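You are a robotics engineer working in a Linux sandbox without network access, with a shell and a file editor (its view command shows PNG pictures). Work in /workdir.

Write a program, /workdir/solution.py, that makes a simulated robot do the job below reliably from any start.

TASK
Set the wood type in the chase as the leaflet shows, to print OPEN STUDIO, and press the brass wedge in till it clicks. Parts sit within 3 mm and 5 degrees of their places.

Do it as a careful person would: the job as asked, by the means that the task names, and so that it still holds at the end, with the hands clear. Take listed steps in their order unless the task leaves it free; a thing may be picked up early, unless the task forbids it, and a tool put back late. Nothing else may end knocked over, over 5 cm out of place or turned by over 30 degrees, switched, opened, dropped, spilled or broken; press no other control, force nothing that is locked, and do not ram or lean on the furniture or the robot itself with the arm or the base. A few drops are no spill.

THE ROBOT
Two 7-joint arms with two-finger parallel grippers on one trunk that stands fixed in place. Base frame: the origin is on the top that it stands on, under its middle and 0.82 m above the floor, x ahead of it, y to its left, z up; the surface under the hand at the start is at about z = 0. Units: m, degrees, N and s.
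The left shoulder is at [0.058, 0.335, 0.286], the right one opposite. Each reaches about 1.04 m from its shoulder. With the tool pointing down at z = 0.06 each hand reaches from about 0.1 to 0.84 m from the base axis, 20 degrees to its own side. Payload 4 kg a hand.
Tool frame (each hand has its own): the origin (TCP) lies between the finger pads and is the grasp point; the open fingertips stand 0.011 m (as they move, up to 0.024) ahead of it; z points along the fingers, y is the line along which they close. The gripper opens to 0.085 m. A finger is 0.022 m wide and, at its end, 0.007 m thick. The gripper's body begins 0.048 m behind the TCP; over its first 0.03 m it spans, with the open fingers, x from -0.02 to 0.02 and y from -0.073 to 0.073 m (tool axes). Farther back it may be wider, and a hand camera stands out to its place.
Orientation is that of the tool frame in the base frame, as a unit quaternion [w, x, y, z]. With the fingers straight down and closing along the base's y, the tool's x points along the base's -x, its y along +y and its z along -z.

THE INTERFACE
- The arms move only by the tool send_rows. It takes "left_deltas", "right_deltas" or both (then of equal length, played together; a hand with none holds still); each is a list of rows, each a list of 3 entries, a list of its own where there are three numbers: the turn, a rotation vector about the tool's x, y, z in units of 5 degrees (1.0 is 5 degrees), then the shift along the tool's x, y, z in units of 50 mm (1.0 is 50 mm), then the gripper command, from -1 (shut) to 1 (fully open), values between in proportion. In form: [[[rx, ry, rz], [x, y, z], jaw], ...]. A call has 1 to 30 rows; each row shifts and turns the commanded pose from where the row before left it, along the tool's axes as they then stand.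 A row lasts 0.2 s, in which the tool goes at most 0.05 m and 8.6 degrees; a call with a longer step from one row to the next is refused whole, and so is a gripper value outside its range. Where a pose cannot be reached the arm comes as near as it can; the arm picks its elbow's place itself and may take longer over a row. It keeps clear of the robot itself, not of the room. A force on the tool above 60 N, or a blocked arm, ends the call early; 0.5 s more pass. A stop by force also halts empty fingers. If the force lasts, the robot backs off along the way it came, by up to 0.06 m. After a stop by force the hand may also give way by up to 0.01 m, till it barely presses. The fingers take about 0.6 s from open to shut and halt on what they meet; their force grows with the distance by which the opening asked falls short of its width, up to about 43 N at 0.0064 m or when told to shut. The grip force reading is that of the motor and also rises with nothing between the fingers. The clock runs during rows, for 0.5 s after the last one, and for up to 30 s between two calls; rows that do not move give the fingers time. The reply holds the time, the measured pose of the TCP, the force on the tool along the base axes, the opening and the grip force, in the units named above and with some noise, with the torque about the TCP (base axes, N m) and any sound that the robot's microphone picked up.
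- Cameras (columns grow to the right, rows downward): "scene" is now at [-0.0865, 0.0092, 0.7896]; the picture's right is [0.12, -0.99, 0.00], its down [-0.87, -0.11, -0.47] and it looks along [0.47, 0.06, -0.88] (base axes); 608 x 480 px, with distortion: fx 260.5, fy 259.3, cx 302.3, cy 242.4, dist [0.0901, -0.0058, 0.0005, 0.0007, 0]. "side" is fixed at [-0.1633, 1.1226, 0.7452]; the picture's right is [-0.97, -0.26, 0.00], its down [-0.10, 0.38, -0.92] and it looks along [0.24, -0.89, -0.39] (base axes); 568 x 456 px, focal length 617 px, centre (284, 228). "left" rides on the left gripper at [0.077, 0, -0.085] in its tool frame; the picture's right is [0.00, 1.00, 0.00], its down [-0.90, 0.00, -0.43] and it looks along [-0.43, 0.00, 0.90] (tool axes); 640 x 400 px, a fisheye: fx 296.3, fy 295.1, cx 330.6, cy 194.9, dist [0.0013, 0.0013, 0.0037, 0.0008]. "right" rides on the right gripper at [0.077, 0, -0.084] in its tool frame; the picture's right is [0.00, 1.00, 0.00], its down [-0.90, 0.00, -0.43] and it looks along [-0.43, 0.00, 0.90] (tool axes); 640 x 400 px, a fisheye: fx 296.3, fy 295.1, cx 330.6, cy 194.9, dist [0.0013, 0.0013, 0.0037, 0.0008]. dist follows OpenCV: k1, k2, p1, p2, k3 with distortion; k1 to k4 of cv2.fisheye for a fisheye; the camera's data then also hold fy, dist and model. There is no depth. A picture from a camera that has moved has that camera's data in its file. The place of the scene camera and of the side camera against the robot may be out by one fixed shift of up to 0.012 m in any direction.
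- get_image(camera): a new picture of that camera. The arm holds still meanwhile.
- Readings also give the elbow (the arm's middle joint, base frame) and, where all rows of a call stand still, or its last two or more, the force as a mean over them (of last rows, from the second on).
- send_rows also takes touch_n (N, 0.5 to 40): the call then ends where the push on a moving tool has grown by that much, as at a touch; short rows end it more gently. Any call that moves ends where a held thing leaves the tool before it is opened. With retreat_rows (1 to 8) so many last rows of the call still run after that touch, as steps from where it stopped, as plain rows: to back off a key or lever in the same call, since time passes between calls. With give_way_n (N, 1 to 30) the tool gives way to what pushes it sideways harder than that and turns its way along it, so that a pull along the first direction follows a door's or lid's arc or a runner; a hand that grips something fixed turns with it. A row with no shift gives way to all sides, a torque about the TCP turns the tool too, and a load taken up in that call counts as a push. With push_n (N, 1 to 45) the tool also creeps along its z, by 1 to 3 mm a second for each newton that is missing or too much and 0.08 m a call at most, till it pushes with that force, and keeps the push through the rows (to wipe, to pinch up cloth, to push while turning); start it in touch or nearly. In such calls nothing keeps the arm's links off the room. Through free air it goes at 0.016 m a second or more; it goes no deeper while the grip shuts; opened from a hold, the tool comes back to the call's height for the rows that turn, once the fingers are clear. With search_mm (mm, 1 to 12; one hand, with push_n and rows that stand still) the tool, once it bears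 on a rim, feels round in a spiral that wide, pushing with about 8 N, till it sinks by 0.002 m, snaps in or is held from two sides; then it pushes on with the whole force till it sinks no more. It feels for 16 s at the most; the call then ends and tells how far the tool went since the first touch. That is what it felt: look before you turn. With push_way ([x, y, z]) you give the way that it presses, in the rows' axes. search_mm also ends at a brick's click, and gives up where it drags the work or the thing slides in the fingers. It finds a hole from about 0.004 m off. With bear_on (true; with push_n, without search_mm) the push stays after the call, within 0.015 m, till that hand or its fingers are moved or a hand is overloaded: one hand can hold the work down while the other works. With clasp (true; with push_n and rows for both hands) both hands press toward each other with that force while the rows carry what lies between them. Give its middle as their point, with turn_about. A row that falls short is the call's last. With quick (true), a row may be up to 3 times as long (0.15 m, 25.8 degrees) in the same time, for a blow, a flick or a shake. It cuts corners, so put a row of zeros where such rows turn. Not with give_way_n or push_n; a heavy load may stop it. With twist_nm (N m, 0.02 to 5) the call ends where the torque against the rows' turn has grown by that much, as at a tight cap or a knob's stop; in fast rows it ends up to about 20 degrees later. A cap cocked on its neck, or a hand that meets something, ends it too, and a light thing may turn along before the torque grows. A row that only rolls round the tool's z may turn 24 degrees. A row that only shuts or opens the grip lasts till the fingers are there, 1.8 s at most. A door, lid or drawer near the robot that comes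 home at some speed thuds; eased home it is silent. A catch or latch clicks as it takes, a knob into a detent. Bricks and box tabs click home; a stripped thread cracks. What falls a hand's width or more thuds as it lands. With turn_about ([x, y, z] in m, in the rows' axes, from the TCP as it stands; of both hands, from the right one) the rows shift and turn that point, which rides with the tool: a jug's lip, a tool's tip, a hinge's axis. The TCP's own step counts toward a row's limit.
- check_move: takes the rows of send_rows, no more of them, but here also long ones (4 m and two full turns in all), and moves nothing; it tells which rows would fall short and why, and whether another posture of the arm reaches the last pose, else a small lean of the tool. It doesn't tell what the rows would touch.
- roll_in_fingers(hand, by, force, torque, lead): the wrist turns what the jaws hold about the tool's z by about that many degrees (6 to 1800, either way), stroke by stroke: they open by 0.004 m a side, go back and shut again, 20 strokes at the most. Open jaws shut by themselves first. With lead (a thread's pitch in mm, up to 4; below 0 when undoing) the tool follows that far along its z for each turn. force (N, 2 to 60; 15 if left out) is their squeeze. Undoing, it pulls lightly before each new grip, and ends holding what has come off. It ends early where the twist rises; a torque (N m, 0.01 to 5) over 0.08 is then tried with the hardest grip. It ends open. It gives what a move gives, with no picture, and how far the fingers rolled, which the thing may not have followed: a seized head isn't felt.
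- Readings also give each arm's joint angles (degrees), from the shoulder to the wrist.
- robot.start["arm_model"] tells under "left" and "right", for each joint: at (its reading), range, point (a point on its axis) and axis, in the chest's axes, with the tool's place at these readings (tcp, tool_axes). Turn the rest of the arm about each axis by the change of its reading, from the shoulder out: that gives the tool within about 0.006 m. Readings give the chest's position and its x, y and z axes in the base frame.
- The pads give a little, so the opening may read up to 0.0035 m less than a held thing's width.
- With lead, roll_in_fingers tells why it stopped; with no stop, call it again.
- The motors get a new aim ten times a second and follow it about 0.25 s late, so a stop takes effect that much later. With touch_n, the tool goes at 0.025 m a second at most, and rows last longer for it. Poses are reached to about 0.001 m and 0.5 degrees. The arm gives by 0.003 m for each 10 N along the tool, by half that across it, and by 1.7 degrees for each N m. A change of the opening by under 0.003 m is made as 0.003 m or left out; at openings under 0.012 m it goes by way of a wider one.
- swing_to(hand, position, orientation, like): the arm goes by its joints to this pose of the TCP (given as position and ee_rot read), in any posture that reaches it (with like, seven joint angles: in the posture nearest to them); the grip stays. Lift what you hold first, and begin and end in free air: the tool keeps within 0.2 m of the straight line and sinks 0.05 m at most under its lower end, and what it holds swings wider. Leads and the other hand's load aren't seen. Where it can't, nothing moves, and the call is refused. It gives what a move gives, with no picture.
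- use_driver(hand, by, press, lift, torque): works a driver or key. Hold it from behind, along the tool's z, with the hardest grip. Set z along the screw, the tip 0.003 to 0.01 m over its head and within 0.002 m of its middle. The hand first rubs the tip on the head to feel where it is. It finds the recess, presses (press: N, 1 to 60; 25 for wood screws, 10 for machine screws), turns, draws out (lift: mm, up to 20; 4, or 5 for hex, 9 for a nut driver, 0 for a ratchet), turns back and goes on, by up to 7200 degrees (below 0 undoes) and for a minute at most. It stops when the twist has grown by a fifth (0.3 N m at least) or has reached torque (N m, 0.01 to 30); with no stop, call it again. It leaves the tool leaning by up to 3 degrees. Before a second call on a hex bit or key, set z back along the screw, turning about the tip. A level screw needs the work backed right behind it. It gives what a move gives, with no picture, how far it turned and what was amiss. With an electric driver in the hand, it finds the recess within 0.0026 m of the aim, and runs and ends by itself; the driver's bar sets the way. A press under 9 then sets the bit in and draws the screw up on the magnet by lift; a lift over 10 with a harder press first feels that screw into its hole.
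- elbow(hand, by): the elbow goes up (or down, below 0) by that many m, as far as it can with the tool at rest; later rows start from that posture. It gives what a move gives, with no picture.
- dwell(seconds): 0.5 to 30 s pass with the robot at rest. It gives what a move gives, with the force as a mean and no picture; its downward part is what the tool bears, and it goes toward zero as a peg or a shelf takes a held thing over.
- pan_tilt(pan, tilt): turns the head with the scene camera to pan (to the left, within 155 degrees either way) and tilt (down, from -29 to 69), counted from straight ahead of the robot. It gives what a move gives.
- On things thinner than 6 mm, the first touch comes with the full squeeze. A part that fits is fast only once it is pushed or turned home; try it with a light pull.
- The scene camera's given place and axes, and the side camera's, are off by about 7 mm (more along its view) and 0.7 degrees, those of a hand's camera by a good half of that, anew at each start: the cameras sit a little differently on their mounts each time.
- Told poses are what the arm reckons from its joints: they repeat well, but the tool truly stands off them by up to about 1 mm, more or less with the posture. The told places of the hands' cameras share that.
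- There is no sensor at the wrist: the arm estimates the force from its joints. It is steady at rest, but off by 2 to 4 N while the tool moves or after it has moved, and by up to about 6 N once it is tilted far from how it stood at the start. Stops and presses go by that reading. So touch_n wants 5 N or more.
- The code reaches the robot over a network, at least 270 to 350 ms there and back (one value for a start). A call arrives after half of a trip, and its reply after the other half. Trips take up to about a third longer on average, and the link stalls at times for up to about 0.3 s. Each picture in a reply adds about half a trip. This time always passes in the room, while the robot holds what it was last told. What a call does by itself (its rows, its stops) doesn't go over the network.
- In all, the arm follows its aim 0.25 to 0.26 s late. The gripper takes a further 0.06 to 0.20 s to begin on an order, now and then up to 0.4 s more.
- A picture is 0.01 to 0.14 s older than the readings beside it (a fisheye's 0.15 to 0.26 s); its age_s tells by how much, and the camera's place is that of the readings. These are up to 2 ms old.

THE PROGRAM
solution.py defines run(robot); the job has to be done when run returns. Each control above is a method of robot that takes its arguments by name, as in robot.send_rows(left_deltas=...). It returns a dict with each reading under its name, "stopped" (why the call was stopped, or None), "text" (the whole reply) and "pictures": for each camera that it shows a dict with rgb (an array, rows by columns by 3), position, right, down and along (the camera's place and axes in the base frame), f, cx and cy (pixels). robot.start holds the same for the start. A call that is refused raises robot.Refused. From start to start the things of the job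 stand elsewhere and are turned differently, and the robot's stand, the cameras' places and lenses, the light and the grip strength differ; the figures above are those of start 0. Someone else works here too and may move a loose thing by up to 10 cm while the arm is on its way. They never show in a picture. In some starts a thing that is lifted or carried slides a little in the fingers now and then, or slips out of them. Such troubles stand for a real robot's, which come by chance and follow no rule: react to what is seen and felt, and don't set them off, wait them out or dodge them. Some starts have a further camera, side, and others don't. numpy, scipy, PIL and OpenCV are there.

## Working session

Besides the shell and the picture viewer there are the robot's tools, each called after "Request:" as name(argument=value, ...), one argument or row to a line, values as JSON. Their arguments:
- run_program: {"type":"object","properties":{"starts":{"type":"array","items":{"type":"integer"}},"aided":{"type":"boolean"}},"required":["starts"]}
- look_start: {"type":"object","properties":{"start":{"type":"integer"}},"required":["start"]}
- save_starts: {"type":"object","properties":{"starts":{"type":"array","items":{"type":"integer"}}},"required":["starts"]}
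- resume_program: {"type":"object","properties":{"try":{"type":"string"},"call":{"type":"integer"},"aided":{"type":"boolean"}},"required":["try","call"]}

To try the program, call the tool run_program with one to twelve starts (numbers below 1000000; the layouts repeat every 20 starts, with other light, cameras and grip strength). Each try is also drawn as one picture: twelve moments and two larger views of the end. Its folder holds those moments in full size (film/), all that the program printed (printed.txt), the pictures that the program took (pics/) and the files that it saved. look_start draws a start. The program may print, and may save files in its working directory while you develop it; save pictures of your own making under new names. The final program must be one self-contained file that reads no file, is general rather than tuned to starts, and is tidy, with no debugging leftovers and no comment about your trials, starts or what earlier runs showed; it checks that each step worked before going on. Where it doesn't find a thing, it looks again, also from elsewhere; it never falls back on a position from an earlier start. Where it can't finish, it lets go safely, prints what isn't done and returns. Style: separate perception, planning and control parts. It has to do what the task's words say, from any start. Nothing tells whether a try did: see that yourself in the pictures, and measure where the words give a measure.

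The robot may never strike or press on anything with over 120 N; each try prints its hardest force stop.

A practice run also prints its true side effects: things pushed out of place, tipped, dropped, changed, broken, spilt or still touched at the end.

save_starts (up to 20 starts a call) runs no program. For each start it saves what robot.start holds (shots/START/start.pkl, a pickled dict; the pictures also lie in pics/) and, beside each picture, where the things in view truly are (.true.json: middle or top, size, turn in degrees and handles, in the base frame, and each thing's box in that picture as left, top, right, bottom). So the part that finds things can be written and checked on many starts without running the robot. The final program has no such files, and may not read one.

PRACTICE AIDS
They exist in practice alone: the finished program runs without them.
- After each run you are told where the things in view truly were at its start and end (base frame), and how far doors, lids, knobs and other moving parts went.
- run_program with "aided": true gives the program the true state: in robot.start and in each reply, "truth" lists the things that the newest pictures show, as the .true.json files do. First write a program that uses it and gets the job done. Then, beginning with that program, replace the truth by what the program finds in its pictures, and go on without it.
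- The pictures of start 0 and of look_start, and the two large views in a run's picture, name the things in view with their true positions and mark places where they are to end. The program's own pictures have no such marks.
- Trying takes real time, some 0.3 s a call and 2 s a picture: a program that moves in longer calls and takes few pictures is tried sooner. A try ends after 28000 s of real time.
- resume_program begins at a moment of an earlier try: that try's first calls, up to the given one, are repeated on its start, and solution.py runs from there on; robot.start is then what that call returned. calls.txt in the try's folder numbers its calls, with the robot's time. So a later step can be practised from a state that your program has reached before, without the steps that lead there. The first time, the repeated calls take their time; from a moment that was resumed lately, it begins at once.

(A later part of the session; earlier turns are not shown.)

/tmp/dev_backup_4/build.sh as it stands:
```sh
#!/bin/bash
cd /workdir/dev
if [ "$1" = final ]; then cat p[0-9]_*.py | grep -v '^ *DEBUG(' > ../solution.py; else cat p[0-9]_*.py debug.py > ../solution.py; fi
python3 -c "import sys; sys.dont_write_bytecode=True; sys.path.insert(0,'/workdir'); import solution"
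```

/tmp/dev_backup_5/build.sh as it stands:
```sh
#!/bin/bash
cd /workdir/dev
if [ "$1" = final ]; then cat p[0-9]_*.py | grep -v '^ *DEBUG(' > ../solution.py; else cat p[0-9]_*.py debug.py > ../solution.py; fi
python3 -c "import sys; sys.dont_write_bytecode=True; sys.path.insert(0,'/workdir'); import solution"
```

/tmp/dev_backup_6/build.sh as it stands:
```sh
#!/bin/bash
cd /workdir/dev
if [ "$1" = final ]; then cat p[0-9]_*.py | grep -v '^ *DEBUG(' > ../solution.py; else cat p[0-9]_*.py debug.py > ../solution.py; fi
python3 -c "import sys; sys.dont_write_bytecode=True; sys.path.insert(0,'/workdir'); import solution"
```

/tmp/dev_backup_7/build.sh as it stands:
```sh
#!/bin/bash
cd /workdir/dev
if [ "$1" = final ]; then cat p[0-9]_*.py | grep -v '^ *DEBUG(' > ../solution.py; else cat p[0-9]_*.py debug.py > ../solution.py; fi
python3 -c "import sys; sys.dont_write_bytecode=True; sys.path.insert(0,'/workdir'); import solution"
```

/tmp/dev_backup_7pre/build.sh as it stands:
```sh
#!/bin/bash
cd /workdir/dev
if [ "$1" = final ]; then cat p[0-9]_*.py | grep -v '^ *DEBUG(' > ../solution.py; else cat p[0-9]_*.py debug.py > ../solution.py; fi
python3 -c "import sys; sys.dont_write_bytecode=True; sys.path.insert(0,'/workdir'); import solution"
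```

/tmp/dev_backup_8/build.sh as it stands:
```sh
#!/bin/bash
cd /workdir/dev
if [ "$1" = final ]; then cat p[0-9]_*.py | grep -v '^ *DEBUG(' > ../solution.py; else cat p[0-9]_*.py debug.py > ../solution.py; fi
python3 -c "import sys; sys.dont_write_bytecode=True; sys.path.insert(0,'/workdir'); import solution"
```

Request:
run_program(
  starts=[5011,5012,5013,5014,5015,5016,5017,5018,5019,5020,5021,5022],
)

```text
start 5011: the program ran to its end; ended at 751 s after 463 calls; force stops 0; side effects: none; picture: runs/042_start5011/film.png
truly, at the start (base frame, m): type chase middle [0.271, 0.0, 0.034], turned -90.0 degrees; letter o block middle [0.271, 0.22, 0.038], turned -90.0 degrees; letter p block middle [0.343, 0.35, 0.038], turned -90.0 degrees; letter e block middle [0.199, 0.155, 0.038], turned -90.0 degrees; letter n block middle [0.271, 0.285, 0.038], turned -90.0 degrees; letter s block middle [0.199, 0.35, 0.038], turned -90.0 degrees; letter t block middle [0.343, 0.155, 0.038], turned -90.0 degrees; letter u block middle [0.343, 0.285, 0.038], turned -90.0 degrees; letter d block middle [0.199, 0.285, 0.038], turned -90.0 degrees; letter i block middle [0.271, 0.155, 0.038], turned -90.0 degrees; letter o block middle [0.199, 0.22, 0.038], turned -90.0 degrees; end spacer middle [0.341, -0.175, 0.036], turned -90.0 degrees; spacing strip middle [0.266, -0.26, 0.036], turned -90.0 degrees; locking wedge middle [0.201, -0.26, 0.037], turned -90.0 degrees; filbert brush middle [0.598, 0.253, 0.144], turned 126.0 degrees; type setting leaflet middle [0.488, -0.105, 0.143], turned -95.0 degrees
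truly, at the end (base frame, m): type chase middle [0.271, 0.0, 0.034], turned -90.0 degrees; letter o block middle [0.31, -0.068, 0.042], turned -90.0 degrees; letter p block middle [0.31, -0.038, 0.042], turned -90.0 degrees; letter e block middle [0.31, -0.008, 0.042], turned -90.0 degrees; letter n block middle [0.31, 0.022, 0.042], turned -90.0 degrees; letter s block middle [0.254, -0.068, 0.042], turned -90.0 degrees; letter t block middle [0.254, -0.038, 0.042], turned -90.0 degrees; letter u block middle [0.253, -0.008, 0.042], turned -90.0 degrees; letter d block middle [0.253, 0.022, 0.042], turned -90.0 degrees; letter i block middle [0.254, 0.044, 0.042], turned -90.0 degrees; letter o block middle [0.254, 0.067, 0.042], turned -90.0 degrees; end spacer middle [0.31, 0.06, 0.04], turned -90.0 degrees; spacing strip middle [0.282, 0.0, 0.04], turned -90.0 degrees; locking wedge middle [0.222, 0.0, 0.042], turned -90.0 degrees; hair dryer power switch middle [0.434, -0.577, 0.065], turned to -0.0 degrees (shut 0.0, open 50.0); paint tube middle [0.236, 0.492, 0.011], turned 91.0 degrees
truly, parts that move: hair dryer power switch turns from 0 (shut) to 50 (open) degrees: -0 at the start, -0 to -0 on the way, -0 at the end
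O is set
P is set
E is set
N is set
spacer is set
strip is set
S is set
T is set
U is set
D is set
I is set
O is set
OPEN STUDIO is set and the wedge has clicked home

start 5012: the program ran to its end; ended at 827 s after 486 calls; force stops 0; side effects: none; picture: runs/042_start5012/film.png
truly, at the start (base frame, m): type chase middle [0.3, 0.088, 0.034], turned -87.0 degrees; letter o block middle [0.289, 0.308, 0.038], turned -87.0 degrees; letter p block middle [0.354, 0.441, 0.038], turned -87.0 degrees; letter e block middle [0.22, 0.239, 0.038], turned -87.0 degrees; letter n block middle [0.285, 0.373, 0.038], turned -87.0 degrees; letter s block middle [0.21, 0.434, 0.038], turned -87.0 degrees; letter t block middle [0.364, 0.247, 0.038], turned -87.0 degrees; letter u block middle [0.357, 0.377, 0.038], turned -87.0 degrees; letter d block middle [0.213, 0.369, 0.038], turned -87.0 degrees; letter i block middle [0.292, 0.243, 0.038], turned -87.0 degrees; letter o block middle [0.217, 0.304, 0.038], turned -87.0 degrees; end spacer middle [0.379, -0.083, 0.036], turned -87.0 degrees; spacing strip middle [0.308, -0.172, 0.036], turned -87.0 degrees; locking wedge middle [0.243, -0.175, 0.037], turned -87.0 degrees; muller middle [0.473, 0.485, 0.052], turned -90.0 degrees; medium bottle pump middle [0.66, 0.485, 0.163], slid to -0.0 (shut 0.0, open 0.014)
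truly, at the end (base frame, m): type chase middle [0.3, 0.088, 0.034], turned -87.0 degrees; letter o block middle [0.342, 0.022, 0.042], turned -87.0 degrees; letter p block middle [0.341, 0.052, 0.042], turned -87.0 degrees; letter e block middle [0.339, 0.082, 0.042], turned -87.0 degrees; letter n block middle [0.338, 0.112, 0.042], turned -87.0 degrees; letter s block middle [0.286, 0.019, 0.042], turned -87.0 degrees; letter t block middle [0.284, 0.049, 0.042], turned -87.0 degrees; letter u block middle [0.283, 0.079, 0.042], turned -87.0 degrees; letter d block middle [0.282, 0.109, 0.042], turned -87.0 degrees; letter i block middle [0.281, 0.131, 0.042], turned -87.0 degrees; letter o block middle [0.279, 0.154, 0.042], turned -88.0 degrees; end spacer middle [0.336, 0.15, 0.04], turned -87.0 degrees; spacing strip middle [0.311, 0.089, 0.04], turned -87.0 degrees; locking wedge middle [0.251, 0.086, 0.042], turned -87.0 degrees; paint tube middle [0.238, 0.592, 0.011], turned 91.0 degrees; tube cap middle [0.238, 0.521, 0.021], turned 91.0 degrees
truly, parts that move: medium bottle pump slides from 0 (shut) to 14 (open) mm: -0 at the start, -0 to -0 on the way, -0 at the end
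O is set
P is set
E is set
moving N to a better place
N is set
spacer is set
strip is set
moving S to a better place
S is set
T is set
U is set
moving D to a better place
D is set
I is set
O is set
OPEN STUDIO is set and the wedge has clicked home

start 5013: the program ran to its end; ended at 798 s after 463 calls; force stops 0; side effects: none; picture: runs/042_start5013/film.png
truly, at the start (base frame, m): type chase middle [0.306, 0.026, 0.034], turned -90.0 degrees; letter o block middle [0.304, 0.246, 0.038], turned -90.0 degrees; letter p block middle [0.375, 0.377, 0.038], turned -90.0 degrees; letter e block middle [0.233, 0.181, 0.038], turned -90.0 degrees; letter n block middle [0.304, 0.311, 0.038], turned -90.0 degrees; letter s block middle [0.231, 0.376, 0.038], turned -90.0 degrees; letter t block middle [0.377, 0.182, 0.038], turned -90.0 degrees; letter u block middle [0.376, 0.312, 0.038], turned -90.0 degrees; letter d block middle [0.232, 0.311, 0.038], turned -90.0 degrees; letter i block middle [0.305, 0.181, 0.038], turned -90.0 degrees; letter o block middle [0.232, 0.246, 0.038], turned -90.0 degrees; end spacer middle [0.377, -0.148, 0.036], turned -90.0 degrees; spacing strip middle [0.302, -0.234, 0.036], turned -90.0 degrees; locking wedge middle [0.237, -0.234, 0.037], turned -90.0 degrees; filbert brush middle [0.648, 0.303, 0.144], turned 126.0 degrees; medium bottle pump middle [0.66, 0.435, 0.163], slid to -0.0 (shut 0.0, open 0.014)
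truly, at the end (base frame, m): type chase middle [0.306, 0.026, 0.034], turned -90.0 degrees; letter o block middle [0.345, -0.042, 0.042], turned -90.0 degrees; letter p block middle [0.345, -0.012, 0.042], turned -90.0 degrees; letter e block middle [0.345, 0.019, 0.042], turned -90.0 degrees; letter n block middle [0.345, 0.049, 0.042], turned -90.0 degrees; letter s block middle [0.289, -0.042, 0.042], turned -90.0 degrees; letter t block middle [0.289, -0.012, 0.042], turned -90.0 degrees; letter u block middle [0.289, 0.018, 0.042], turned -90.0 degrees; letter d block middle [0.288, 0.048, 0.042], turned -90.0 degrees; letter i block middle [0.288, 0.07, 0.042], turned -90.0 degrees; letter o block middle [0.288, 0.093, 0.042], turned -90.0 degrees; end spacer middle [0.344, 0.086, 0.04], turned -90.0 degrees; spacing strip middle [0.317, 0.026, 0.04], turned -90.0 degrees; locking wedge middle [0.257, 0.026, 0.042], turned -90.0 degrees; paint tube middle [0.238, 0.542, 0.011], turned 91.0 degrees; paint tube middle [0.286, 0.542, 0.011], turned 91.0 degrees
truly, parts that move: medium bottle pump slides from 0 (shut) to 14 (open) mm: -0 at the start, -0 to -0 on the way, -0 at the end
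O is set
P is set
E is set
N is set
another try: the fingers missed spacer
spacer is set
strip is set
moving S to a better place
S is set
T is set
U is set
D is set
I is set
O is set
OPEN STUDIO is set and the wedge has clicked home

start 5014: the program ran to its end; ended at 717 s after 442 calls; force stops 0; side effects: none; picture: runs/042_start5014/film.png
truly, at the start (base frame, m): type chase middle [0.305, 0.043, 0.034], turned -89.0 degrees; letter o block middle [0.303, 0.263, 0.038], turned -89.0 degrees; letter p block middle [0.374, 0.394, 0.038], turned -89.0 degrees; letter e block middle [0.232, 0.198, 0.038], turned -89.0 degrees; letter n block middle [0.302, 0.328, 0.038], turned -89.0 degrees; letter s block middle [0.23, 0.393, 0.038], turned -89.0 degrees; letter t block middle [0.376, 0.199, 0.038], turned -89.0 degrees; letter u block middle [0.374, 0.329, 0.038], turned -89.0 degrees; letter d block middle [0.23, 0.328, 0.038], turned -89.0 degrees; letter i block middle [0.304, 0.198, 0.038], turned -89.0 degrees; letter o block middle [0.231, 0.263, 0.038], turned -89.0 degrees; end spacer middle [0.377, -0.131, 0.036], turned -89.0 degrees; spacing strip middle [0.303, -0.217, 0.036], turned -89.0 degrees; locking wedge middle [0.238, -0.217, 0.037], turned -89.0 degrees; filbert brush middle [0.648, 0.303, 0.144], turned 126.0 degrees; medium bottle pump middle [0.66, 0.435, 0.163], slid to -0.0 (shut 0.0, open 0.014)
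truly, at the end (base frame, m): type chase middle [0.305, 0.043, 0.034], turned -89.0 degrees; letter o block middle [0.345, -0.024, 0.042], turned -89.0 degrees; letter p block middle [0.345, 0.006, 0.042], turned -89.0 degrees; letter e block middle [0.344, 0.036, 0.042], turned -89.0 degrees; letter n block middle [0.344, 0.066, 0.042], turned -89.0 degrees; letter s block middle [0.289, -0.025, 0.042], turned -89.0 degrees; letter t block middle [0.288, 0.005, 0.042], turned -89.0 degrees; letter u block middle [0.288, 0.035, 0.042], turned -89.0 degrees; letter d block middle [0.288, 0.065, 0.042], turned -89.0 degrees; letter i block middle [0.287, 0.088, 0.042], turned -89.0 degrees; letter o block middle [0.287, 0.11, 0.042], turned -90.0 degrees; end spacer middle [0.344, 0.103, 0.04], turned -89.0 degrees; spacing strip middle [0.316, 0.043, 0.04], turned -89.0 degrees; locking wedge middle [0.257, 0.043, 0.042], turned -90.0 degrees; paint tube middle [0.238, 0.542, 0.011], turned 91.0 degrees; paint tube middle [0.286, 0.542, 0.011], turned 91.0 degrees
truly, parts that move: medium bottle pump slides from 0 (shut) to 14 (open) mm: -0 at the start, -0 to -0 on the way, -0 at the end
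O is set
P is set
E is set
N is set
another try: spacer is not where it was
spacer is set
strip is set
moving S to a better place
S is set
T is set
U is set
D is set
I is set
O is set
OPEN STUDIO is set and the wedge has clicked home

start 5015: the program ran to its end; ended at 818 s after 501 calls; force stops 0; side effects: none; picture: runs/042_start5015/film.png
truly, at the start (base frame, m): type chase middle [0.271, 0.0, 0.034], turned -90.0 degrees; letter o block middle [0.271, 0.22, 0.038], turned -90.0 degrees; letter p block middle [0.343, 0.35, 0.038], turned -90.0 degrees; letter e block middle [0.199, 0.155, 0.038], turned -90.0 degrees; letter n block middle [0.271, 0.285, 0.038], turned -90.0 degrees; letter s block middle [0.199, 0.35, 0.038], turned -90.0 degrees; letter t block middle [0.343, 0.155, 0.038], turned -90.0 degrees; letter u block middle [0.343, 0.285, 0.038], turned -90.0 degrees; letter d block middle [0.199, 0.285, 0.038], turned -90.0 degrees; letter i block middle [0.271, 0.155, 0.038], turned -90.0 degrees; letter o block middle [0.199, 0.22, 0.038], turned -90.0 degrees; end spacer middle [0.341, -0.175, 0.036], turned -90.0 degrees; spacing strip middle [0.266, -0.26, 0.036], turned -90.0 degrees; locking wedge middle [0.201, -0.26, 0.037], turned -90.0 degrees; type setting leaflet middle [0.485, -0.089, 0.143], turned -94.0 degrees; filbert brush middle [0.598, 0.253, 0.144], turned 126.0 degrees
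truly, at the end (base frame, m): type chase middle [0.271, 0.0, 0.034], turned -90.0 degrees; letter o block middle [0.31, -0.068, 0.042], turned -90.0 degrees; letter p block middle [0.31, -0.038, 0.042], turned -90.0 degrees; letter e block middle [0.31, -0.008, 0.042], turned -90.0 degrees; letter n block middle [0.31, 0.022, 0.042], turned -90.0 degrees; letter s block middle [0.254, -0.068, 0.042], turned -90.0 degrees; letter t block middle [0.254, -0.038, 0.042], turned -90.0 degrees; letter u block middle [0.254, -0.008, 0.042], turned -90.0 degrees; letter d block middle [0.254, 0.022, 0.042], turned -90.0 degrees; letter i block middle [0.254, 0.044, 0.042], turned -90.0 degrees; letter o block middle [0.254, 0.067, 0.042], turned -90.0 degrees; end spacer middle [0.31, 0.06, 0.04], turned -90.0 degrees; spacing strip middle [0.282, 0.0, 0.04], turned -90.0 degrees; locking wedge middle [0.222, 0.0, 0.042], turned -90.0 degrees; paint tube middle [0.188, 0.492, 0.011], turned 91.0 degrees; hair dryer power switch middle [0.434, -0.577, 0.065], turned to -0.0 degrees (shut 0.0, open 50.0)
truly, parts that move: hair dryer power switch turns from 0 (shut) to 50 (open) degrees: -0 at the start, -0 to -0 on the way, -0 at the end
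O is set
P is set
E is set
another try: N slipped in the fingers
N has slipped out of the fingers
N is set
spacer is set
strip is set
S is set
T is set
U is set
D is set
I is set
O is set
OPEN STUDIO is set and the wedge has clicked home

start 5016: the program ran to its end; ended at 835 s after 477 calls; force stops 0; side effects: none; picture: runs/042_start5016/film.png
truly, at the start (base frame, m): type chase middle [0.296, 0.1, 0.034], turned -89.0 degrees; letter o block middle [0.291, 0.32, 0.038], turned -89.0 degrees; letter p block middle [0.359, 0.452, 0.038], turned -89.0 degrees; letter e block middle [0.22, 0.253, 0.038], turned -89.0 degrees; letter n block middle [0.289, 0.385, 0.038], turned -89.0 degrees; letter s block middle [0.215, 0.448, 0.038], turned -89.0 degrees; letter t block middle [0.364, 0.257, 0.038], turned -89.0 degrees; letter u block middle [0.361, 0.387, 0.038], turned -89.0 degrees; letter d block middle [0.217, 0.383, 0.038], turned -89.0 degrees; letter i block middle [0.292, 0.255, 0.038], turned -89.0 degrees; letter o block middle [0.219, 0.318, 0.038], turned -89.0 degrees; end spacer middle [0.371, -0.073, 0.036], turned -89.0 degrees; spacing strip middle [0.298, -0.16, 0.036], turned -89.0 degrees; locking wedge middle [0.233, -0.161, 0.037], turned -89.0 degrees; medium bottle pump middle [0.66, 0.485, 0.163], slid to -0.0 (shut 0.0, open 0.014); filbert brush middle [0.648, 0.353, 0.144], turned 126.0 degrees
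truly, at the end (base frame, m): type chase middle [0.296, 0.1, 0.034], turned -89.0 degrees; letter o block middle [0.337, 0.034, 0.042], turned -89.0 degrees; letter p block middle [0.336, 0.064, 0.042], turned -89.0 degrees; letter e block middle [0.336, 0.094, 0.042], turned -89.0 degrees; letter n block middle [0.335, 0.124, 0.042], turned -89.0 degrees; letter s block middle [0.281, 0.032, 0.042], turned -89.0 degrees; letter t block middle [0.28, 0.062, 0.042], turned -89.0 degrees; letter u block middle [0.28, 0.092, 0.042], turned -89.0 degrees; letter d block middle [0.279, 0.122, 0.042], turned -89.0 degrees; letter i block middle [0.278, 0.144, 0.042], turned -89.0 degrees; letter o block middle [0.278, 0.168, 0.042], turned -88.0 degrees; end spacer middle [0.334, 0.161, 0.04], turned -89.0 degrees; spacing strip middle [0.307, 0.101, 0.04], turned -89.0 degrees; locking wedge middle [0.248, 0.099, 0.042], turned -89.0 degrees; paint tube middle [0.238, 0.592, 0.011], turned 91.0 degrees; tube cap middle [0.238, 0.521, 0.021], turned 91.0 degrees
truly, parts that move: medium bottle pump slides from 0 (shut) to 14 (open) mm: -0 at the start, -0 to -0 on the way, -0 at the end
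O is set
P is set
E is set
moving N to a better place
N is set
spacer is set
strip is set
moving S to a better place
S is set
T is set
U is set
moving D to a better place
D is set
I is set
O is set
OPEN STUDIO is set and the wedge has clicked home

start 5017: the program ran to its end; ended at 650 s after 412 calls; force stops 0; side effects: none; picture: runs/042_start5017/film.png
truly, at the start (base frame, m): type chase middle [0.31, -0.013, 0.034], turned -91.0 degrees; letter o block middle [0.313, 0.207, 0.038], turned -91.0 degrees; letter p block middle [0.387, 0.337, 0.038], turned -91.0 degrees; letter e block middle [0.24, 0.143, 0.038], turned -91.0 degrees; letter n block middle [0.314, 0.272, 0.038], turned -91.0 degrees; letter s block middle [0.243, 0.338, 0.038], turned -91.0 degrees; letter t block middle [0.384, 0.142, 0.038], turned -91.0 degrees; letter u block middle [0.386, 0.272, 0.038], turned -91.0 degrees; letter d block middle [0.242, 0.273, 0.038], turned -91.0 degrees; letter i block middle [0.312, 0.142, 0.038], turned -91.0 degrees; letter o block middle [0.241, 0.208, 0.038], turned -91.0 degrees; end spacer middle [0.378, -0.188, 0.036], turned -91.0 degrees; spacing strip middle [0.302, -0.272, 0.036], turned -91.0 degrees; locking wedge middle [0.237, -0.272, 0.037], turned -91.0 degrees; filbert brush middle [0.648, 0.253, 0.144], turned 126.0 degrees; type setting leaflet middle [0.526, -0.149, 0.143], turned -90.0 degrees
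truly, at the end (base frame, m): type chase middle [0.311, -0.013, 0.034], turned -91.0 degrees; letter o block middle [0.349, -0.081, 0.042], turned -91.0 degrees; letter p block middle [0.349, -0.051, 0.042], turned -91.0 degrees; letter e block middle [0.349, -0.021, 0.042], turned -91.0 degrees; letter n block middle [0.35, 0.009, 0.042], turned -91.0 degrees; letter s block middle [0.293, -0.08, 0.042], turned -91.0 degrees; letter t block middle [0.293, -0.05, 0.042], turned -91.0 degrees; letter u block middle [0.293, -0.02, 0.042], turned -91.0 degrees; letter d block middle [0.294, 0.01, 0.042], turned -91.0 degrees; letter i block middle [0.294, 0.032, 0.042], turned -91.0 degrees; letter o block middle [0.294, 0.055, 0.042], turned -91.0 degrees; end spacer middle [0.35, 0.048, 0.04], turned -91.0 degrees; spacing strip middle [0.322, -0.013, 0.04], turned -91.0 degrees; locking wedge middle [0.262, -0.012, 0.042], turned -90.0 degrees; paint tube middle [0.238, 0.492, 0.011], turned 91.0 degrees; paint tube middle [0.286, 0.492, 0.011], turned 91.0 degrees
O is set
P is set
E is set
N is set
spacer is set
strip is set
S is set
T is set
U is set
D is set
I is set
O is set
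OPEN STUDIO is set and the wedge has clicked home

start 5018: the program ran to its end; ended at 699 s after 422 calls; force stops 0; side effects: none; picture: runs/042_start5018/film.png
truly, at the start (base frame, m): type chase middle [0.293, 0.005, 0.034], turned -89.0 degrees; letter o block middle [0.289, 0.225, 0.038], turned -89.0 degrees; letter p block middle [0.358, 0.357, 0.038], turned -89.0 degrees; letter e block middle [0.218, 0.159, 0.038], turned -89.0 degrees; letter n block middle [0.288, 0.29, 0.038], turned -89.0 degrees; letter s block middle [0.214, 0.354, 0.038], turned -89.0 degrees; letter t block middle [0.362, 0.162, 0.038], turned -89.0 degrees; letter u block middle [0.36, 0.292, 0.038], turned -89.0 degrees; letter d block middle [0.216, 0.289, 0.038], turned -89.0 degrees; letter i block middle [0.29, 0.16, 0.038], turned -89.0 degrees; letter o block middle [0.217, 0.224, 0.038], turned -89.0 degrees; end spacer middle [0.367, -0.168, 0.036], turned -89.0 degrees; spacing strip middle [0.294, -0.255, 0.036], turned -89.0 degrees; locking wedge middle [0.229, -0.256, 0.037], turned -89.0 degrees; type setting leaflet middle [0.522, -0.149, 0.143], turned -88.0 degrees; filbert brush middle [0.648, 0.253, 0.144], turned 126.0 degrees
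truly, at the end (base frame, m): type chase middle [0.293, 0.005, 0.034], turned -89.0 degrees; letter o block middle [0.334, -0.062, 0.042], turned -89.0 degrees; letter p block middle [0.333, -0.032, 0.042], turned -89.0 degrees; letter e block middle [0.333, -0.002, 0.042], turned -89.0 degrees; letter n block middle [0.332, 0.028, 0.042], turned -89.0 degrees; letter s block middle [0.278, -0.063, 0.042], turned -89.0 degrees; letter t block middle [0.277, -0.033, 0.042], turned -89.0 degrees; letter u block middle [0.276, -0.003, 0.042], turned -89.0 degrees; letter d block middle [0.276, 0.027, 0.042], turned -89.0 degrees; letter i block middle [0.275, 0.049, 0.042], turned -89.0 degrees; letter o block middle [0.275, 0.071, 0.042], turned -89.0 degrees; end spacer middle [0.331, 0.066, 0.04], turned -89.0 degrees; spacing strip middle [0.304, 0.005, 0.04], turned -89.0 degrees; locking wedge middle [0.245, 0.004, 0.042], turned -89.0 degrees; paint tube middle [0.238, 0.492, 0.011], turned 91.0 degrees; sponge middle [0.273, -0.475, 0.018]
O is set
P is set
E is set
N is set
spacer is set
strip is set
S is set
T is set
U is set
D is set
I is set
O is set
OPEN STUDIO is set and the wedge has clicked home

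start 5019: the program ran to its end; ended at 725 s after 466 calls; force stops 0; side effects: none; picture: runs/042_start5019/film.png
truly, at the start (base frame, m): type chase middle [0.268, 0.043, 0.034], turned -90.0 degrees; letter o block middle [0.268, 0.263, 0.038], turned -90.0 degrees; letter p block middle [0.339, 0.393, 0.038], turned -90.0 degrees; letter e block middle [0.196, 0.198, 0.038], turned -90.0 degrees; letter n block middle [0.267, 0.328, 0.038], turned -90.0 degrees; letter s block middle [0.195, 0.393, 0.038], turned -90.0 degrees; letter t block middle [0.34, 0.198, 0.038], turned -90.0 degrees; letter u block middle [0.339, 0.328, 0.038], turned -90.0 degrees; letter d block middle [0.195, 0.328, 0.038], turned -90.0 degrees; letter i block middle [0.268, 0.198, 0.038], turned -90.0 degrees; letter o block middle [0.196, 0.263, 0.038], turned -90.0 degrees; end spacer middle [0.338, -0.132, 0.036], turned -90.0 degrees; spacing strip middle [0.263, -0.217, 0.036], turned -90.0 degrees; locking wedge middle [0.198, -0.217, 0.037], turned -90.0 degrees; type setting leaflet middle [0.477, -0.045, 0.143], turned -91.0 degrees; filbert brush middle [0.598, 0.303, 0.144], turned 126.0 degrees
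truly, at the end (base frame, m): type chase middle [0.268, 0.042, 0.034], turned -90.0 degrees; letter o block middle [0.308, -0.025, 0.042], turned -90.0 degrees; letter p block middle [0.307, 0.005, 0.042], turned -90.0 degrees; letter e block middle [0.307, 0.035, 0.042], turned -90.0 degrees; letter n block middle [0.307, 0.065, 0.042], turned -90.0 degrees; letter s block middle [0.251, -0.025, 0.042], turned -90.0 degrees; letter t block middle [0.251, 0.005, 0.042], turned -90.0 degrees; letter u block middle [0.251, 0.035, 0.042], turned -90.0 degrees; letter d block middle [0.251, 0.065, 0.042], turned -90.0 degrees; letter i block middle [0.251, 0.087, 0.042], turned -90.0 degrees; letter o block middle [0.251, 0.109, 0.042], turned -90.0 degrees; end spacer middle [0.307, 0.102, 0.04], turned -90.0 degrees; spacing strip middle [0.279, 0.042, 0.04], turned -90.0 degrees; locking wedge middle [0.22, 0.042, 0.042], turned -90.0 degrees; paint tube middle [0.188, 0.542, 0.011], turned 91.0 degrees; paint tube middle [0.236, 0.542, 0.011], turned 91.0 degrees
truly, parts that move: hair dryer power switch turns from 0 (shut) to 50 (open) degrees: -0 at the start, -0 to -0 on the way, -0 at the end
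O is set
P is set
E is set
N is set
spacer is set
strip is set
moving S to a better place
S is set
T is set
U is set
D is set
I is set
O is set
OPEN STUDIO is set and the wedge has clicked home

start 5020: the program ran to its end; ended at 734 s after 444 calls; force stops 0; side effects: none; picture: runs/042_start5020/film.png
truly, at the start (base frame, m): type chase middle [0.29, -0.013, 0.034], turned -92.0 degrees; letter o block middle [0.298, 0.207, 0.038], turned -92.0 degrees; letter p block middle [0.375, 0.334, 0.038], turned -92.0 degrees; letter e block middle [0.223, 0.145, 0.038], turned -92.0 degrees; letter n block middle [0.3, 0.272, 0.038], turned -92.0 degrees; letter s block middle [0.231, 0.34, 0.038], turned -92.0 degrees; letter t block middle [0.367, 0.139, 0.038], turned -92.0 degrees; letter u block middle [0.372, 0.269, 0.038], turned -92.0 degrees; letter d block middle [0.228, 0.275, 0.038], turned -92.0 degrees; letter i block middle [0.295, 0.142, 0.038], turned -92.0 degrees; letter o block middle [0.226, 0.21, 0.038], turned -92.0 degrees; end spacer middle [0.353, -0.19, 0.036], turned -92.0 degrees; spacing strip middle [0.275, -0.272, 0.036], turned -92.0 degrees; locking wedge middle [0.21, -0.27, 0.037], turned -92.0 degrees; type setting leaflet middle [0.52, -0.134, 0.143], turned -91.0 degrees; letter l block middle [0.37, 0.204, 0.038], turned -92.0 degrees
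truly, at the end (base frame, m): type chase middle [0.289, -0.013, 0.034], turned -92.0 degrees; letter o block middle [0.326, -0.082, 0.042], turned -92.0 degrees; letter p block middle [0.327, -0.052, 0.042], turned -92.0 degrees; letter e block middle [0.328, -0.022, 0.042], turned -92.0 degrees; letter n block middle [0.329, 0.008, 0.042], turned -92.0 degrees; letter s block middle [0.27, -0.08, 0.042], turned -92.0 degrees; letter t block middle [0.271, -0.05, 0.042], turned -92.0 degrees; letter u block middle [0.272, -0.02, 0.042], turned -92.0 degrees; letter d block middle [0.273, 0.01, 0.042], turned -92.0 degrees; letter i block middle [0.274, 0.032, 0.042], turned -92.0 degrees; letter o block middle [0.275, 0.055, 0.042], turned -92.0 degrees; end spacer middle [0.331, 0.046, 0.04], turned -92.0 degrees; spacing strip middle [0.3, -0.013, 0.04], turned -92.0 degrees; locking wedge middle [0.241, -0.011, 0.042], turned -92.0 degrees; paint tube middle [0.238, 0.492, 0.011], turned 91.0 degrees; sponge middle [0.273, -0.475, 0.018]
O is set
P is set
E is set
N is set
spacer is set
strip is set
S is set
T is set
U is set
D is set
I is set
O is set
OPEN STUDIO is set and the wedge has clicked home

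start 5021: the program ran to its end; ended at 771 s after 482 calls; force stops 0; side effects: none; picture: runs/042_start5021/film.png
truly, at the start (base frame, m): type chase middle [0.292, 0.147, 0.034], turned -89.0 degrees; letter o block middle [0.288, 0.367, 0.038], turned -89.0 degrees; letter p block middle [0.358, 0.498, 0.038], turned -89.0 degrees; letter e block middle [0.217, 0.301, 0.038], turned -89.0 degrees; letter n block middle [0.287, 0.432, 0.038], turned -89.0 degrees; letter s block middle [0.214, 0.496, 0.038], turned -89.0 degrees; letter t block middle [0.361, 0.303, 0.038], turned -89.0 degrees; letter u block middle [0.359, 0.433, 0.038], turned -89.0 degrees; letter d block middle [0.215, 0.431, 0.038], turned -89.0 degrees; letter i block middle [0.289, 0.302, 0.038], turned -89.0 degrees; letter o block middle [0.216, 0.366, 0.038], turned -89.0 degrees; end spacer middle [0.365, -0.027, 0.036], turned -89.0 degrees; spacing strip middle [0.291, -0.113, 0.036], turned -89.0 degrees; locking wedge middle [0.226, -0.114, 0.037], turned -89.0 degrees; medium bottle pump middle [0.66, 0.535, 0.163], slid to -0.0 (shut 0.0, open 0.014); washing beaker middle [0.606, 0.715, 0.11], turned -90.0 degrees
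truly, at the end (base frame, m): type chase middle [0.292, 0.147, 0.034], turned -89.0 degrees; letter o block middle [0.332, 0.08, 0.042], turned -89.0 degrees; letter p block middle [0.331, 0.11, 0.042], turned -89.0 degrees; letter e block middle [0.331, 0.14, 0.042], turned -89.0 degrees; letter n block middle [0.33, 0.17, 0.042], turned -89.0 degrees; letter s block middle [0.276, 0.079, 0.042], turned -89.0 degrees; letter t block middle [0.275, 0.109, 0.042], turned -89.0 degrees; letter u block middle [0.275, 0.139, 0.042], turned -89.0 degrees; letter d block middle [0.274, 0.169, 0.042], turned -89.0 degrees; letter i block middle [0.273, 0.191, 0.042], turned -89.0 degrees; letter o block middle [0.273, 0.214, 0.042], turned -89.0 degrees; end spacer middle [0.33, 0.208, 0.04], turned -89.0 degrees; spacing strip middle [0.303, 0.147, 0.04], turned -89.0 degrees; locking wedge middle [0.243, 0.146, 0.042], turned -89.0 degrees; tube cap middle [0.238, 0.571, 0.021], turned 91.0 degrees; paint tube middle [0.238, 0.642, 0.011], turned 91.0 degrees
truly, parts that move: medium bottle pump slides from 0 (shut) to 14 (open) mm: -0 at the start, -0 to -0 on the way, -0 at the end
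moving O to a better place
O is set
P is set
E is set
N is set
spacer is set
strip is set
moving S to a better place
S is set
T is set
U is set
moving D to a better place
D is set
I is set
moving O to a better place
O is set
OPEN STUDIO is set and the wedge has clicked home

start 5022: the program ran to its end; ended at 862 s after 519 calls; force stops 0; side effects: none; picture: runs/042_start5022/film.png
truly, at the start (base frame, m): type chase middle [0.281, 0.081, 0.034], turned -88.0 degrees; letter o block middle [0.273, 0.301, 0.038], turned -88.0 degrees; letter p block middle [0.34, 0.434, 0.038], turned -88.0 degrees; letter e block middle [0.204, 0.234, 0.038], turned -88.0 degrees; letter n block middle [0.271, 0.366, 0.038], turned -88.0 degrees; letter s block middle [0.197, 0.428, 0.038], turned -88.0 degrees; letter t block middle [0.348, 0.239, 0.038], turned -88.0 degrees; letter u block middle [0.343, 0.369, 0.038], turned -88.0 degrees; letter d block middle [0.199, 0.363, 0.038], turned -88.0 degrees; letter i block middle [0.276, 0.236, 0.038], turned -88.0 degrees; letter o block middle [0.201, 0.298, 0.038], turned -88.0 degrees; end spacer middle [0.358, -0.091, 0.036], turned -88.0 degrees; spacing strip middle [0.286, -0.179, 0.036], turned -88.0 degrees; locking wedge middle [0.221, -0.181, 0.037], turned -88.0 degrees; medium bottle pump middle [0.66, 0.485, 0.163], slid to -0.0 (shut 0.0, open 0.014); type setting leaflet middle [0.518, -0.035, 0.143], turned -93.0 degrees
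truly, at the end (base frame, m): type chase middle [0.281, 0.081, 0.034], turned -88.0 degrees; letter o block middle [0.323, 0.015, 0.042], turned -88.0 degrees; letter p block middle [0.322, 0.045, 0.042], turned -88.0 degrees; letter e block middle [0.321, 0.075, 0.042], turned -88.0 degrees; letter n block middle [0.32, 0.105, 0.042], turned -88.0 degrees; letter s block middle [0.266, 0.013, 0.042], turned -88.0 degrees; letter t block middle [0.266, 0.043, 0.042], turned -88.0 degrees; letter u block middle [0.265, 0.072, 0.042], turned -88.0 degrees; letter d block middle [0.263, 0.102, 0.042], turned -88.0 degrees; letter i block middle [0.263, 0.125, 0.042], turned -88.0 degrees; letter o block middle [0.262, 0.148, 0.042], turned -88.0 degrees; end spacer middle [0.318, 0.142, 0.04], turned -88.0 degrees; spacing strip middle [0.292, 0.082, 0.04], turned -88.0 degrees; locking wedge middle [0.233, 0.079, 0.042], turned -88.0 degrees; paint tube middle [0.238, 0.592, 0.011], turned 91.0 degrees; tube cap middle [0.238, 0.521, 0.021], turned 91.0 degrees
truly, parts that move: medium bottle pump slides from 0 (shut) to 14 (open) mm: -0 at the start, -0 to -0 on the way, -0 at the end
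O is set
P is set
another try: E is not where it was
moving E to a better place
E is set
moving N to a better place
N is set
spacer is set
strip is set
moving S to a better place
S is set
T is set
U is set
moving D to a better place
D is set
I is set
O is set
OPEN STUDIO is set and the wedge has clicked home
```

```bash
cd /workdir/dev; ./build.sh final; wc -l ../solution.py; md5sum ../solution.py; grep -c 'DEBUG\|truth' ../solution.py; awk 'length>120' ../solution.py | wc -l; rm -rf /tmp/dev_backup_9; cp -r /workdir/dev /tmp/dev_backup_9; cp ../solution.py /tmp/solution_final_9.py
```

```text
2189 ../solution.py
e825d519ee16d1f22a3941746098837a  ../solution.py
0
0
```

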